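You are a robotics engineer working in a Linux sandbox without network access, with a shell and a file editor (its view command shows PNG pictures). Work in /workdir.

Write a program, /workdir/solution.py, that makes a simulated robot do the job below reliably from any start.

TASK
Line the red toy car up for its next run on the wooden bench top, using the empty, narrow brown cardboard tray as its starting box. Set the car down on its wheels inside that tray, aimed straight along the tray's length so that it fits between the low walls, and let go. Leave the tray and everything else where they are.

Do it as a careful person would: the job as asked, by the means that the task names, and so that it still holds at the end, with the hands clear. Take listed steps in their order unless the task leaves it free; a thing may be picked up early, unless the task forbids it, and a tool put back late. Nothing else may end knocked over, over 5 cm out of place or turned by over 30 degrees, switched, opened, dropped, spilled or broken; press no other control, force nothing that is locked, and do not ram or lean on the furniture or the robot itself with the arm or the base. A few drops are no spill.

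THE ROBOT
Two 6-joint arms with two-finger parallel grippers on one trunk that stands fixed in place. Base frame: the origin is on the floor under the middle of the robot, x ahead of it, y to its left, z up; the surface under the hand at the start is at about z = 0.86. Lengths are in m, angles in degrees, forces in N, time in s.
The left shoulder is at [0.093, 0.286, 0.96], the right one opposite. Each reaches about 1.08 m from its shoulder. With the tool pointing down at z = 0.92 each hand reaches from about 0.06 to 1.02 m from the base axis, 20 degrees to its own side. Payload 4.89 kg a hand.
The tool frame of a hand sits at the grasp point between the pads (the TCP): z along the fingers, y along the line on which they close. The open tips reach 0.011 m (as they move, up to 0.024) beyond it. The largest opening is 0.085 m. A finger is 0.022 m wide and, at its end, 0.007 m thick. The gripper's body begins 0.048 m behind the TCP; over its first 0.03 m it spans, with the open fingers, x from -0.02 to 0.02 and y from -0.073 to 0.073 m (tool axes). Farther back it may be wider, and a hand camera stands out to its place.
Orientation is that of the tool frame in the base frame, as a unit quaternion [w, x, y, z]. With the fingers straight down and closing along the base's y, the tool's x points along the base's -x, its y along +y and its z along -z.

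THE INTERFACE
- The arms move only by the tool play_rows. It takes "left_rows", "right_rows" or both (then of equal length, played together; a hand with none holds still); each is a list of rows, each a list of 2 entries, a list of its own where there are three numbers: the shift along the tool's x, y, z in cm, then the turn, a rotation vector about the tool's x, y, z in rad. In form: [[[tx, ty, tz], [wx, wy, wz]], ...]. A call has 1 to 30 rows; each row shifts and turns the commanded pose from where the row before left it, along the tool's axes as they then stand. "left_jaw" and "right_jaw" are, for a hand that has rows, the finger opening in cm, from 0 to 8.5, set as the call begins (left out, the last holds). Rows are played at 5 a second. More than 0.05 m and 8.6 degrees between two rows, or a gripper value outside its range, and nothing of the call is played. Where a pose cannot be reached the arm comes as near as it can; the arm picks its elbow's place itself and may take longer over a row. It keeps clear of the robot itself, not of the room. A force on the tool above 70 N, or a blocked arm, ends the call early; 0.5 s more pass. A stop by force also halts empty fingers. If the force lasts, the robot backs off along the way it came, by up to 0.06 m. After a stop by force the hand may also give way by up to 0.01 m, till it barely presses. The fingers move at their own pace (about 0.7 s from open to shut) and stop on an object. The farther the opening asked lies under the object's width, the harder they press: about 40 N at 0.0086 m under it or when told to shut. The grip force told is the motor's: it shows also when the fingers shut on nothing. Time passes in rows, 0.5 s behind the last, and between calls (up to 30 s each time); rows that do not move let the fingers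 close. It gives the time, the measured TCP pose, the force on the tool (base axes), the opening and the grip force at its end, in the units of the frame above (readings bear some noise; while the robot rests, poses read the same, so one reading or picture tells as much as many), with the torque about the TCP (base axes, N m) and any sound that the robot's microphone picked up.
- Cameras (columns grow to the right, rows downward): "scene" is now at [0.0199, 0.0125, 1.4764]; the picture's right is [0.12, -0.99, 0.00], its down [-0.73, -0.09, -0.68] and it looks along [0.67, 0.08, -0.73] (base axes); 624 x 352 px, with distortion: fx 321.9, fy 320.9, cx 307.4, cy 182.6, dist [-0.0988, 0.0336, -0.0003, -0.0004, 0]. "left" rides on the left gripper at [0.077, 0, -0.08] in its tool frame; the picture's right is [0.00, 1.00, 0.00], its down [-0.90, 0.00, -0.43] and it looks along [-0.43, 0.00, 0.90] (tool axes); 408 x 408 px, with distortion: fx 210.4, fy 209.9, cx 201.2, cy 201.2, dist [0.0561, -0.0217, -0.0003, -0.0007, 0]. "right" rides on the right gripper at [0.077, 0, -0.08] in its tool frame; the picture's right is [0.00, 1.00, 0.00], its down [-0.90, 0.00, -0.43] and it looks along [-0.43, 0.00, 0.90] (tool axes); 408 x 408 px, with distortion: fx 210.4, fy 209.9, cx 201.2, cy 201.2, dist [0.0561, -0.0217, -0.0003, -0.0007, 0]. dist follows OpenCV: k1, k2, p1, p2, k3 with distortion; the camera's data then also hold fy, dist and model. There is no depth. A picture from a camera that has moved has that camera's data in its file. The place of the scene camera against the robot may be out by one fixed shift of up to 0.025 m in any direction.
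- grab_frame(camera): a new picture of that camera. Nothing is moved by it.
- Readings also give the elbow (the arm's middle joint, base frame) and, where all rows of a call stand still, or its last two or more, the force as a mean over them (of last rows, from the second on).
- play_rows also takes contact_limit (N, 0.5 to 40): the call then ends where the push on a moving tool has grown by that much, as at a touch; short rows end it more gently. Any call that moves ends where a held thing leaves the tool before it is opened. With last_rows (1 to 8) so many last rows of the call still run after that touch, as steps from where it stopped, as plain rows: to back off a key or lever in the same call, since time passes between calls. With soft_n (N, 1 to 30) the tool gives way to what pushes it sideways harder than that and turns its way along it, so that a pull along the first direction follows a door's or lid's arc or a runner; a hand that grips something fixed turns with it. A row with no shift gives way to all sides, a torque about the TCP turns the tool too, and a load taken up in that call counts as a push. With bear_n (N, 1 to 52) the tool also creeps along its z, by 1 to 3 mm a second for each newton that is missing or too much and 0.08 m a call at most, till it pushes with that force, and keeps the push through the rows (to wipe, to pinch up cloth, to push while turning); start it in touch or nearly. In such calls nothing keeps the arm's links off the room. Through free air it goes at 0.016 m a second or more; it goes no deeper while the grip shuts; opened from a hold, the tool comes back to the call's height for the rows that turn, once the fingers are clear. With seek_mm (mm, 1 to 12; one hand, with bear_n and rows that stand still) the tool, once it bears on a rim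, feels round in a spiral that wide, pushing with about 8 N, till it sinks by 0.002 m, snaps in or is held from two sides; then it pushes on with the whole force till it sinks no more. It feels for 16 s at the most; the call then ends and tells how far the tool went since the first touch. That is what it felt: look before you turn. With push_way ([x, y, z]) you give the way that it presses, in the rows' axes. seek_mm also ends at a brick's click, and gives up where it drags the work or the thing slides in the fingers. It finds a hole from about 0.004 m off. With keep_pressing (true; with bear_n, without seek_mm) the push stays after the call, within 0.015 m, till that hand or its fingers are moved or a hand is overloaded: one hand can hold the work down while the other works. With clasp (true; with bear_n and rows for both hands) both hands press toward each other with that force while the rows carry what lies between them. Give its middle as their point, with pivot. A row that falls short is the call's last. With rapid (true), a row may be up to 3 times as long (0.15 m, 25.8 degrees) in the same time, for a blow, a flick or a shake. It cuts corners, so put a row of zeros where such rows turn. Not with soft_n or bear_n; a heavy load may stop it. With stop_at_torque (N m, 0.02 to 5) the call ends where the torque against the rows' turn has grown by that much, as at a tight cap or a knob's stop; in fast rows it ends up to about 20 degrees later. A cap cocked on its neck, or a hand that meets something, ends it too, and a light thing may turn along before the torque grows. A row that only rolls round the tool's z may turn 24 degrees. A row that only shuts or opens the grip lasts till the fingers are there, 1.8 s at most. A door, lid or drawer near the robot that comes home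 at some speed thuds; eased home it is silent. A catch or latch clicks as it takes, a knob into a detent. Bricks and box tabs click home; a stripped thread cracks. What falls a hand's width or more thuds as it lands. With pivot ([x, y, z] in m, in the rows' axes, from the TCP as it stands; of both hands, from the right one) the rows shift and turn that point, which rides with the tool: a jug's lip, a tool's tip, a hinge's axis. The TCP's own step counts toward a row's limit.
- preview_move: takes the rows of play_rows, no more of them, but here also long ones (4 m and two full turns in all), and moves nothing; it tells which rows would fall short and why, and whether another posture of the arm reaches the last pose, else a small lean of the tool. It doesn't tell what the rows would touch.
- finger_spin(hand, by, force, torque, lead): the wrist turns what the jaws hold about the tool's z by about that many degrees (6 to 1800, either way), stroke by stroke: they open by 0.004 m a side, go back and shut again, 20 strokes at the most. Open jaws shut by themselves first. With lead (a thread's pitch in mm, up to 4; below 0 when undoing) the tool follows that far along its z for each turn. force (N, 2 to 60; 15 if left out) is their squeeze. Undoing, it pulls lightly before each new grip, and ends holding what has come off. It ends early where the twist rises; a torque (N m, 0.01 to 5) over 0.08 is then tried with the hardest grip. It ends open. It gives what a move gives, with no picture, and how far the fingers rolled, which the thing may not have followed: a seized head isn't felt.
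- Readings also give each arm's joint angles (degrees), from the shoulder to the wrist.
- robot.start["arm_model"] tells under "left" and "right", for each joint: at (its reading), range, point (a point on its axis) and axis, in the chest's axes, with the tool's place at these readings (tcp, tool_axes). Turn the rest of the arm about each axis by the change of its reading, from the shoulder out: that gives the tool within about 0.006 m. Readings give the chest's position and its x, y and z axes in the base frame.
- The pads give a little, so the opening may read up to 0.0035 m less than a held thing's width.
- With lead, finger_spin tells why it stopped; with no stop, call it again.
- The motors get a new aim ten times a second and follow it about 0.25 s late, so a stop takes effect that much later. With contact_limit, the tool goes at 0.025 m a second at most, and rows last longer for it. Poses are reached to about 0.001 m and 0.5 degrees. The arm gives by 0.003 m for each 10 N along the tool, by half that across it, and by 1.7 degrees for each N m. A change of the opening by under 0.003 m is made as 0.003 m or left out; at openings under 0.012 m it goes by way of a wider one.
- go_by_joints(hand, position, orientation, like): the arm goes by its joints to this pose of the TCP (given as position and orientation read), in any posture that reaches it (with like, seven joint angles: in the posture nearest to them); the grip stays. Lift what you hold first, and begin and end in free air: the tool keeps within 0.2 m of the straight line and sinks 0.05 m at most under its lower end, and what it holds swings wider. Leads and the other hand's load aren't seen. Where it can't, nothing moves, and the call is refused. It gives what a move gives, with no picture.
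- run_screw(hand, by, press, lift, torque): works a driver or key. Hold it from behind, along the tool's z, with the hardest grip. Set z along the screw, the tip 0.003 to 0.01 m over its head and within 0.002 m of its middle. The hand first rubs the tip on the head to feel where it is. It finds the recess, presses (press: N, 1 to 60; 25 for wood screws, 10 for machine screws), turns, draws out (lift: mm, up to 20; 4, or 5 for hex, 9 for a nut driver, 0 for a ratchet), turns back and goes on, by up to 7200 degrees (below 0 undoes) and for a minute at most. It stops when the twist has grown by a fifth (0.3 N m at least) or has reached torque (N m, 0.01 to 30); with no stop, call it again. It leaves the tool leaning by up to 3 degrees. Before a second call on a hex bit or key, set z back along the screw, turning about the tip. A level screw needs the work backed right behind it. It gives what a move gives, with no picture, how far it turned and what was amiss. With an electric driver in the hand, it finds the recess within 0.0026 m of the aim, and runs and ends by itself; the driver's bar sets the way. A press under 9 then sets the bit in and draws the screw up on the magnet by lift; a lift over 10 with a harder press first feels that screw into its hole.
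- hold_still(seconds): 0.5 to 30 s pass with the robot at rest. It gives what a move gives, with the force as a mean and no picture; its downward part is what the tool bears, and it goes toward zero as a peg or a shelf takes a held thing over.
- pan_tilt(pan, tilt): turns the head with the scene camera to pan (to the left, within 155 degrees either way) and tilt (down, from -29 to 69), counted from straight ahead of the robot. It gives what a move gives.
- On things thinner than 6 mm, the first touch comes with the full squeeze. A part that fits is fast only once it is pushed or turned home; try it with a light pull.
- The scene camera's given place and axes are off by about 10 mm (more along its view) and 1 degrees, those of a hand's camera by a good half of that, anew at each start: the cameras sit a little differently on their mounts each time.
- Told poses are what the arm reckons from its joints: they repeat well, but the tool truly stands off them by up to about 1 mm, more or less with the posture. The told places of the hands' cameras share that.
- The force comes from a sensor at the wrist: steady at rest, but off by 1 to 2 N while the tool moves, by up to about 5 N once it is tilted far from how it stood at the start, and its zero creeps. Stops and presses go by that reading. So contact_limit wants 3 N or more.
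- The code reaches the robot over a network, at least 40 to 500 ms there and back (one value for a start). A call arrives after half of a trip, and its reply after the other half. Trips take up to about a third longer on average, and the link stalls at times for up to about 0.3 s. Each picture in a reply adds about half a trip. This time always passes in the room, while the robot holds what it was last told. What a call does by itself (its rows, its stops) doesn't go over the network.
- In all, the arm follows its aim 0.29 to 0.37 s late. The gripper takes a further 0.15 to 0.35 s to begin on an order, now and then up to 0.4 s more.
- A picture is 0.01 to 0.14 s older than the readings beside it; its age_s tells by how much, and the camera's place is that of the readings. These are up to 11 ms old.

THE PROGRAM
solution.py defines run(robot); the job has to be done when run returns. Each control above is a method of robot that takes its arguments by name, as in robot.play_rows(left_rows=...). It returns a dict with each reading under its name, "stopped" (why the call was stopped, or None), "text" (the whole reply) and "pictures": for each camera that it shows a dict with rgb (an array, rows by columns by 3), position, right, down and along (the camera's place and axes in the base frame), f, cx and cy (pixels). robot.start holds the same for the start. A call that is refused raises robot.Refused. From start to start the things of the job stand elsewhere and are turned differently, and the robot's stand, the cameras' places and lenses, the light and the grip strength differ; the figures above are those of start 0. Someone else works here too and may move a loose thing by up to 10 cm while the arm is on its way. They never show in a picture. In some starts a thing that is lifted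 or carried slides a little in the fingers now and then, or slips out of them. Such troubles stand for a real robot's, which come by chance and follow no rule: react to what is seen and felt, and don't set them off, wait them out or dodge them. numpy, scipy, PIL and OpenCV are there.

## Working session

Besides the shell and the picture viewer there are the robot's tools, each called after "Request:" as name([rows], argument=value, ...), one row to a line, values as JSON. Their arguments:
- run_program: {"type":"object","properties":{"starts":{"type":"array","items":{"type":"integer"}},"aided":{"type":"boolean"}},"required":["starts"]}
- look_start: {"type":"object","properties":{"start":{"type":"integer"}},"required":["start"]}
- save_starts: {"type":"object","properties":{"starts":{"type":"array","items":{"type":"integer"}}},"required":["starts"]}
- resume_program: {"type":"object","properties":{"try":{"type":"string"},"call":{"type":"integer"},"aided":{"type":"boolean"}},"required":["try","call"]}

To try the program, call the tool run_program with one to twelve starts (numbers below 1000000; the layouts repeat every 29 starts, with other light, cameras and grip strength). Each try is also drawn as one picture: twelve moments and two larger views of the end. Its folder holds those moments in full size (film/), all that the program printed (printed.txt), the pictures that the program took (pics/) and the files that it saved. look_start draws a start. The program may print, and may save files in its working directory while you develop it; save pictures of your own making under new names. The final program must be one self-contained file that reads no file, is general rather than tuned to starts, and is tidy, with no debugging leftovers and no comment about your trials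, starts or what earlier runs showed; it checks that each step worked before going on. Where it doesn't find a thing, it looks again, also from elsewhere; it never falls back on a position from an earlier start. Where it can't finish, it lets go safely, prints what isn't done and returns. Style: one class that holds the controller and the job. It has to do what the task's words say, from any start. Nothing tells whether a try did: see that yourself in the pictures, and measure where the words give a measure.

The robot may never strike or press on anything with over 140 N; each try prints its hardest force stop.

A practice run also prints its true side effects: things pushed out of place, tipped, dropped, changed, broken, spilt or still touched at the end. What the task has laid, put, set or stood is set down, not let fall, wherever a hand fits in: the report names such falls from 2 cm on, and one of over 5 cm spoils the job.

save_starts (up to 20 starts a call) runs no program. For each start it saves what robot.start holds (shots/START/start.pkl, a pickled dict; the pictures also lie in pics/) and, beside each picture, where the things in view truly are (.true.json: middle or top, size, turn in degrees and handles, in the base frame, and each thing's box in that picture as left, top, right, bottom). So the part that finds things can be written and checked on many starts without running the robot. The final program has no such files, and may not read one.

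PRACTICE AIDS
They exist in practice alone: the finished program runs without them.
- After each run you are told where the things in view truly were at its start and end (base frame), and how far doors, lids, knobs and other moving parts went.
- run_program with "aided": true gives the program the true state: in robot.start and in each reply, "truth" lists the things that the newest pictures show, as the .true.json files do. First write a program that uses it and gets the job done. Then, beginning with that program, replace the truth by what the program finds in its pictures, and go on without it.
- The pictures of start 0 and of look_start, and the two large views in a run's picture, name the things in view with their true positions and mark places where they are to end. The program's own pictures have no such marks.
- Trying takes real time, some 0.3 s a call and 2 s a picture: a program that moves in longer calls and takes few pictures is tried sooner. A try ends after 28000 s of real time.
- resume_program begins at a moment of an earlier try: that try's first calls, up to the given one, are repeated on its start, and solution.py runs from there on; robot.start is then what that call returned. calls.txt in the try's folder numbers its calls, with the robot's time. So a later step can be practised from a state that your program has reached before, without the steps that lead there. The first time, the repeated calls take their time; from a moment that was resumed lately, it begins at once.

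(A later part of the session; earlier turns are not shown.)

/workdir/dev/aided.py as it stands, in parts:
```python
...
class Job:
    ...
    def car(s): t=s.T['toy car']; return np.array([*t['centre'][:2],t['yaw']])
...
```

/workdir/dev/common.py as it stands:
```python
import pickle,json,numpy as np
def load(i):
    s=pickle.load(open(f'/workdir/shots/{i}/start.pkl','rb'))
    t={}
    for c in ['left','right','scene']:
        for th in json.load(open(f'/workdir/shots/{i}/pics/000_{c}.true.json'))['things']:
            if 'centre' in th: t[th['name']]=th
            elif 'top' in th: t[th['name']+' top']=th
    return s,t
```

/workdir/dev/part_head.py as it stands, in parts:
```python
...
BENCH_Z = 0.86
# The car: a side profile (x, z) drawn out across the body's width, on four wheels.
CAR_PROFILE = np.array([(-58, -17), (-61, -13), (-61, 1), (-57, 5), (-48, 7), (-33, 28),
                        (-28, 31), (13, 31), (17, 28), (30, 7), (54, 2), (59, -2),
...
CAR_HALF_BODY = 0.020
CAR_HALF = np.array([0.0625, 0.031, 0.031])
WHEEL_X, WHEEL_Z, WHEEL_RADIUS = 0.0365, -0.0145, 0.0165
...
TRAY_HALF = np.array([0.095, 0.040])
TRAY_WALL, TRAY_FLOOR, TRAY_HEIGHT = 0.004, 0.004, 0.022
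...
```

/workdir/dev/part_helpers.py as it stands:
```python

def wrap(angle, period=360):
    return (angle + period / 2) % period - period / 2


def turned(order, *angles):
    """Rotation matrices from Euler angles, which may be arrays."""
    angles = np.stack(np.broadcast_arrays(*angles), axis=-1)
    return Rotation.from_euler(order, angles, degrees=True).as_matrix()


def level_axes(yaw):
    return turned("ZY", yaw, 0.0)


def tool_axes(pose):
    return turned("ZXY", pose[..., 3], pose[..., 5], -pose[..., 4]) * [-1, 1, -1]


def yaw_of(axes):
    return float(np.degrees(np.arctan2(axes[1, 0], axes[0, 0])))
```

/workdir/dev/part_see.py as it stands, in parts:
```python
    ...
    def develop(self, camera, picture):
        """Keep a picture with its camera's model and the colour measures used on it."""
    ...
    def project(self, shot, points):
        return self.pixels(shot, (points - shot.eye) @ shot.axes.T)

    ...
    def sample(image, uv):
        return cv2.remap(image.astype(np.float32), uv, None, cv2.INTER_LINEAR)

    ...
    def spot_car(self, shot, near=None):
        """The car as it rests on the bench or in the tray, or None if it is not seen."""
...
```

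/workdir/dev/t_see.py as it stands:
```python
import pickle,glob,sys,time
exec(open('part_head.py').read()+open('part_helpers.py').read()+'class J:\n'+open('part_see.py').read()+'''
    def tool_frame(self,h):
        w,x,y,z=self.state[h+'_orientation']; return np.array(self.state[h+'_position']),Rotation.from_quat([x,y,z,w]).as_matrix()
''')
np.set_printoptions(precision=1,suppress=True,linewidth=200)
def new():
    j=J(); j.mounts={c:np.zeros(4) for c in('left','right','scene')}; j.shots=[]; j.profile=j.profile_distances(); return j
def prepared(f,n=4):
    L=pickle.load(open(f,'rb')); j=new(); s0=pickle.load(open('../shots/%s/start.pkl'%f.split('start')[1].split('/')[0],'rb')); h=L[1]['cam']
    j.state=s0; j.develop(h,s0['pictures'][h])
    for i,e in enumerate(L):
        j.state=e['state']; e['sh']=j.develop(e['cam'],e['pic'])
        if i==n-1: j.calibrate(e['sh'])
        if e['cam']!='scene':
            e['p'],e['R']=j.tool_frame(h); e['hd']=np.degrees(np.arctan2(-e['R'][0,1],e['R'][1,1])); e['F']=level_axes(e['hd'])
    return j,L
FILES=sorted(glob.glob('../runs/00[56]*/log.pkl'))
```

```bash
cd /workdir/dev; python3 - <<'E'
h=open('part_head.py').read(); a=h.index('CAR_PROFILE'); b=h.index('CAR_HALF =')
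h=h[:a]+'''CAR_PROFILE = np.array([(-58.5, -16), (-61.5, -13), (-61.5, 1), (-57, 4), (-47, 7), (-33, 27.5),
                        (-28, 30), (13, 30), (17, 28), (28, 7), (54, 1), (59.5, -2.5),
                        (62, -11), (58, -16.5)]) / 1000
CAR_HALF_BODY = 0.0195
'''+h[b:]
h+='''# The map of the bench: square cells in front of the robot.
CELL = 0.005
MAP = np.moveaxis(np.mgrid[0.25:1.35:CELL, -0.7:0.8:CELL], 0, -1)

'''
open('part_head.py','w').write(h)
s=open('part_see.py').read()
s+='''
    # --------------------------------------------------------------- the bench

    def bench_view(self, shot, z):
        """A picture flattened onto the map, with the cells that look like the bench's wood.

        The wood's colour is taken from round the car.
        """
        uv = self.project(shot, np.dstack([MAP, np.full(MAP.shape[:2], z)]))
        seen = self.sample(np.ones_like(shot.light), uv) > 0.99
        light, tint, warmth = (self.sample(a, uv) for a in (shot.light, shot.tint, shot.warmth))
        near = seen & (np.linalg.norm(MAP - self.car.middle[:2], axis=-1) < 0.2)
        near = near if near.sum() > 500 else seen
        if not near.any():
            return SimpleNamespace(seen=seen, wood=seen, shade=light)
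        near = near & (warmth >= np.percentile(warmth[near], 30))
        level, usual_tint, usual_warmth = (np.median(a[near]) for a in (light, tint, warmth))
        wood = (seen & (np.abs(tint - usual_tint) < 0.17) & (warmth > 0.55 * usual_warmth)
                & (warmth < usual_warmth + 0.45))
        lit = np.clip((np.where(wood, light, level) - level) * 60 + 128, 0, 255).astype(np.uint8)
        shade = (cv2.medianBlur(lit, 41) - 128.0) / 60 + level - light
        return SimpleNamespace(seen=seen, wood=wood, shade=shade)

    def spot_trays(self, shot):
        """Poses of brown, tray-sized patches darker than the wood round them, with merits."""
        view = self.bench_view(shot, BENCH_Z + TRAY_HEIGHT / 2)
        dark = np.clip(view.shade / 0.3, 0, 1)
        inner = np.where(view.wood, dark, -0.5).astype(np.float32)
        outer = np.where(view.wood, dark, 0.7).astype(np.float32)
        offsets = np.moveaxis(np.mgrid[-28:29, -28:29], 0, -1) * CELL
        yaws, merits = np.arange(0, 180, 5), []
        for yaw in yaws:
            out = (np.abs(offsets @ level_axes(yaw)[:2, :2]) - TRAY_HALF).max(axis=-1)
            walls, ring = (out > -0.025) & (out < 0.002), (out > 0.010) & (out < 0.030)
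            merits.append(cv2.filter2D(inner, -1, walls / walls.sum())
                          - cv2.filter2D(outer, -1, ring / ring.sum()))
        best, yaw = np.max(merits, axis=0), yaws[np.argmax(merits, axis=0)]
        peaks = ((best == ndimage.maximum_filter(best, 31)) & (best > 0.15)
                 & (np.linalg.norm(MAP, axis=-1) < 1.15))
        return sorted(((best[i, j], np.r_[MAP[i, j], yaw[i, j]]) for i, j in np.argwhere(peaks)),
                      key=lambda found: -found[0])
'''
open('part_see.py','w').write(s)
E
cat > t_coarse.py <<'E'
from t_see import *
from common import load
import os
cases=[]
for i in sorted(map(int,os.listdir('../shots'))):
    s,t=load(i); cases.append((str(i),s['pictures']['scene'],t['toy car'],t.get('egg tray top')))
for f in FILES:
    e=pickle.load(open(f,'rb'))[0]; cases.append(('p'+f.split('/')[2][9:],e['pic'],e['known']['toy car'],e['known']['top']))
ims=[];M=[]
for n,p,tc,tt in cases:
    j=new(); sh=j.develop('scene',p); c=j.car=j.spot_car(sh)
    if c is None: print(n,'no car'); continue
    T=j.spot_trays(sh); ec=np.linalg.norm(c.middle-tc['centre']); ey=wrap(yaw_of(c.axes)-tc['yaw'],180)
    et=np.linalg.norm(T[0][1][:2]-tt['top'][:2]) if T else 9; ety=wrap(T[0][1][2]-tt['yaw'],180) if T else 0
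    M.append((ec*1e3,abs(ey),c.overlap*100,et*1e3,abs(ety),T[0][0]*100 if T else 0,T[1][0]*100 if len(T)>1 else 0))
    if ec>.05 or abs(ey)>20 or et>.05 or abs(ety)>8 or M[-1][5]-M[-1][6]<15: print(n,np.array(M[-1]))
    if n in ('p22','p10','p4','p12','p6','p9'):
        v=j.bench_view(sh,.86); im=np.dstack([np.clip(v.shade/.4,0,1)*255,v.wood*120+0.,~v.wood*v.seen*200]).astype(np.uint8); ims.append(im[::-1,::-1][:,20:280])
print(np.percentile(M,[0,50,90,100],axis=0))
cv2.imwrite('/tmp/a.png',np.hstack(ims))
E
time python3 t_coarse.py
```

```text
0 [26.7  5.3 76.3 46.7  3.  51.8 49.7]
3 [10.7  8.  72.2 23.8  0.  43.2 32.1]
4 [ 27.4   2.6  80.7 469.1  88.   37.   36.8]
7 [14.8  0.5 82.6 12.  12.  46.3 27.5]
12 [24.   4.2 74.8 28.6  3.  45.  38.6]
13 [ 8.2 17.5 64.1 30.2  0.  45.  30.1]
17 [72.5  7.7 72.8 71.1  2.  53.4 21.9]
21 [30.8  8.  74.4 12.5  5.  41.8 33.1]
22 [49.8 22.9 63.  41.2 11.  47.3 20. ]
23 [37.   2.5 77.  36.4  9.  46.5 39.3]
24 [18.1  6.6 69.3 13.  10.  58.7 24.8]
26 [36.9 65.7 39.3 10.   0.  57.4 43.9]
28 [27.8 11.6 67.8 28.3  3.  49.8 38.7]
131 [30.4 22.3 62.8 27.7  0.  60.4 36.6]
135 [ 15.3   6.2  74.6 718.2  88.   52.   38.1]
136 [47.9  7.9 76.4 30.8  9.  49.8 21.1]
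137 [16.9  5.4 71.1 50.2  0.  47.1 37.8]
138 [23.5 11.2 70.1 11.2  9.  48.8 22. ]
142 [ 51.1   0.3  75.9 350.4  25.   43.3  41. ]
145 [18.3  9.1 74.4 21.1  3.  49.2 37.8]
p22 [41.6 23.7 64.3 31.6 11.  49.  26.6]
p23 [38.1  2.8 79.8 36.4  9.  46.  41. ]
p11 [12.1  0.1 83.4 13.   1.  44.8 37.8]
p12 [25.6  3.8 72.3 25.5  3.  43.2 41.5]
p4 [ 24.5   4.   78.7 475.4  88.   39.5  31.9]
[[  5.3   0.1  39.3   4.5   0.   37.    0. ]
 [ 25.4   6.4  72.3  27.4   3.   51.9  28.4]
 [ 42.7  15.7  82.6  46.7  10.9  67.5  39.9]
 [ 72.5  65.7  85.2 718.2  88.   74.   49.7]]
real	0m24.510s
user	0m23.476s
sys	0m0.487s
```

View /tmp/a.png

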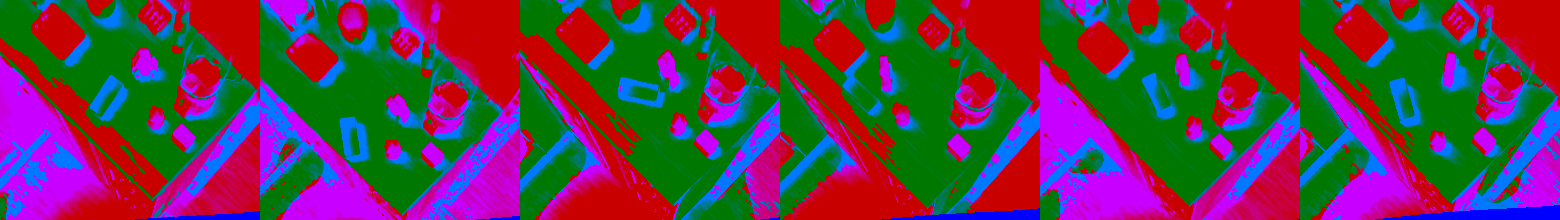

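```bash
cd /workdir/dev; python3 - <<'E'
s=open('part_see.py').read(); a=s.index('    def bench_view')
s=s[:a]+'''    def bench_view(self, shot, z):
        """A picture flattened onto the map and compared with the wood round the car."""
        uv = self.project(shot, np.dstack([MAP, np.full(MAP.shape[:2], z)]))
        seen = self.sample(np.ones_like(shot.light), uv) > 0.99
        light, tint, warmth = (self.sample(a, uv) for a in (shot.light, shot.tint, shot.warmth))
        near = seen & (np.linalg.norm(MAP - self.car.middle[:2], axis=-1) < 0.2)
        if near.sum() < 500:
            near = seen if seen.any() else ~seen
        near = near & (warmth >= np.percentile(warmth[near], 30))
        light, tint = light - np.median(light[near]), tint - np.median(tint[near])
        warmth = warmth / max(np.median(warmth[near]), 0.1)
        plain = seen & (np.abs(tint) < 0.2)
        wood = plain & (warmth > 0.55) & (warmth < 2.0)
        return SimpleNamespace(seen=seen, light=light, wood=wood,
                               glare=plain & ~wood & (light > 0) & (warmth > 0.2))

    def spot_trays(self, shot):
        """Brown, tray-sized patches that are darker than the bench on all sides, best first."""
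        view = self.bench_view(shot, BENCH_Z + TRAY_HEIGHT / 2)
        light = np.clip(view.light, -1.0, 0.4) * view.seen
        bench = ((view.wood | view.glare) & (view.light > -0.5)).astype(np.float32)
        offsets = np.moveaxis(np.mgrid[-26:27, -26:27], 0, -1) * CELL

        def mean(image, patch):
            return cv2.filter2D(image.astype(np.float32), -1, patch / patch.sum())

        yaws, merits = np.arange(0, 180, 5), []
        for yaw in yaws:
            local = offsets @ level_axes(yaw)[:2, :2]
            out = np.abs(local) - TRAY_HALF
            steps = []
            for axis, way in itertools.product((0, 1), (-1, 1)):
                side = (local[..., axis] * way > 0) & (out[..., 1 - axis] < -0.004)
                depth = out[..., axis]
                steps.append(mean(light, side & (depth > 0.010) & (depth < 0.025))
                             - mean(light, side & (depth > -0.015) & (depth < 0.004)))
            steps = np.tanh(np.array(steps) / 0.3)
            out = out.max(axis=-1)
            merits.append((steps.mean(axis=0) + steps.min(axis=0)) / 2 * mean(view.wood, out < 0) ** 2
                          * mean(bench, (out > 0.010) & (out < 0.030)))
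        best, yaw = np.max(merits, axis=0), yaws[np.argmax(merits, axis=0)]
        peaks = ((best == ndimage.maximum_filter(best, 31)) & (best > 0.12)
                 & (np.linalg.norm(MAP, axis=-1) < 1.15))
        return sorted(((best[i, j], np.r_[MAP[i, j], yaw[i, j]]) for i, j in np.argwhere(peaks)),
                      key=lambda found: -found[0])
'''
open('part_see.py','w').write(s)
t=open('t_coarse.py').read()
t=t.replace("np.clip(v.shade/.4,0,1)*255,v.wood*120+0.,~v.wood*v.seen*200","v.glare*255,v.wood*np.clip(200+v.light*200,0,255),~v.wood*v.seen*200")
open('t_coarse.py','w').write(t)
E
time python3 t_coarse.py
```

```text
2 [27.3 12.9 72.  18.4  4.  49.2 38.5]
6 [26.8  3.8 64.5 20.  15.  69.9 47.5]
9 [24.8  2.  83.7 27.8  6.  53.9 52. ]
17 [72.5  7.7 72.8 62.4  7.  63.8 28. ]
21 [30.8  8.  74.4 18.4  5.  40.4 31.2]
22 [49.8 22.9 63.  35.4  6.  68.  35.9]
26 [36.9 65.7 39.3  8.1  5.  78.4 44.8]
131 [30.4 22.3 62.8 16.6  5.  76.5 45.1]
136 [47.9  7.9 76.4 35.1  9.  73.7 16. ]
142 [51.1  0.3 75.9 36.4  5.  58.7 28.3]
p22 [41.6 23.7 64.3 25.5  1.  68.1 33.9]
p2 [34.8 10.2 74.3 34.7 31.  39.7 31.4]
p6 [22.1  3.6 68.9 20.  15.  71.3 45.9]
p7 [11.6  0.7 85.2 43.9 37.  55.7 28.1]
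[[ 5.3  0.1 39.3  2.2  0.  39.7 16. ]
 [25.4  6.4 72.3 20.   4.  71.  35.2]
 [42.7 15.7 82.6 38.   8.  82.7 48.3]
 [72.5 65.7 85.2 62.4 37.  94.6 55. ]]
real	1m26.440s
user	1m24.768s
sys	0m0.385s
```

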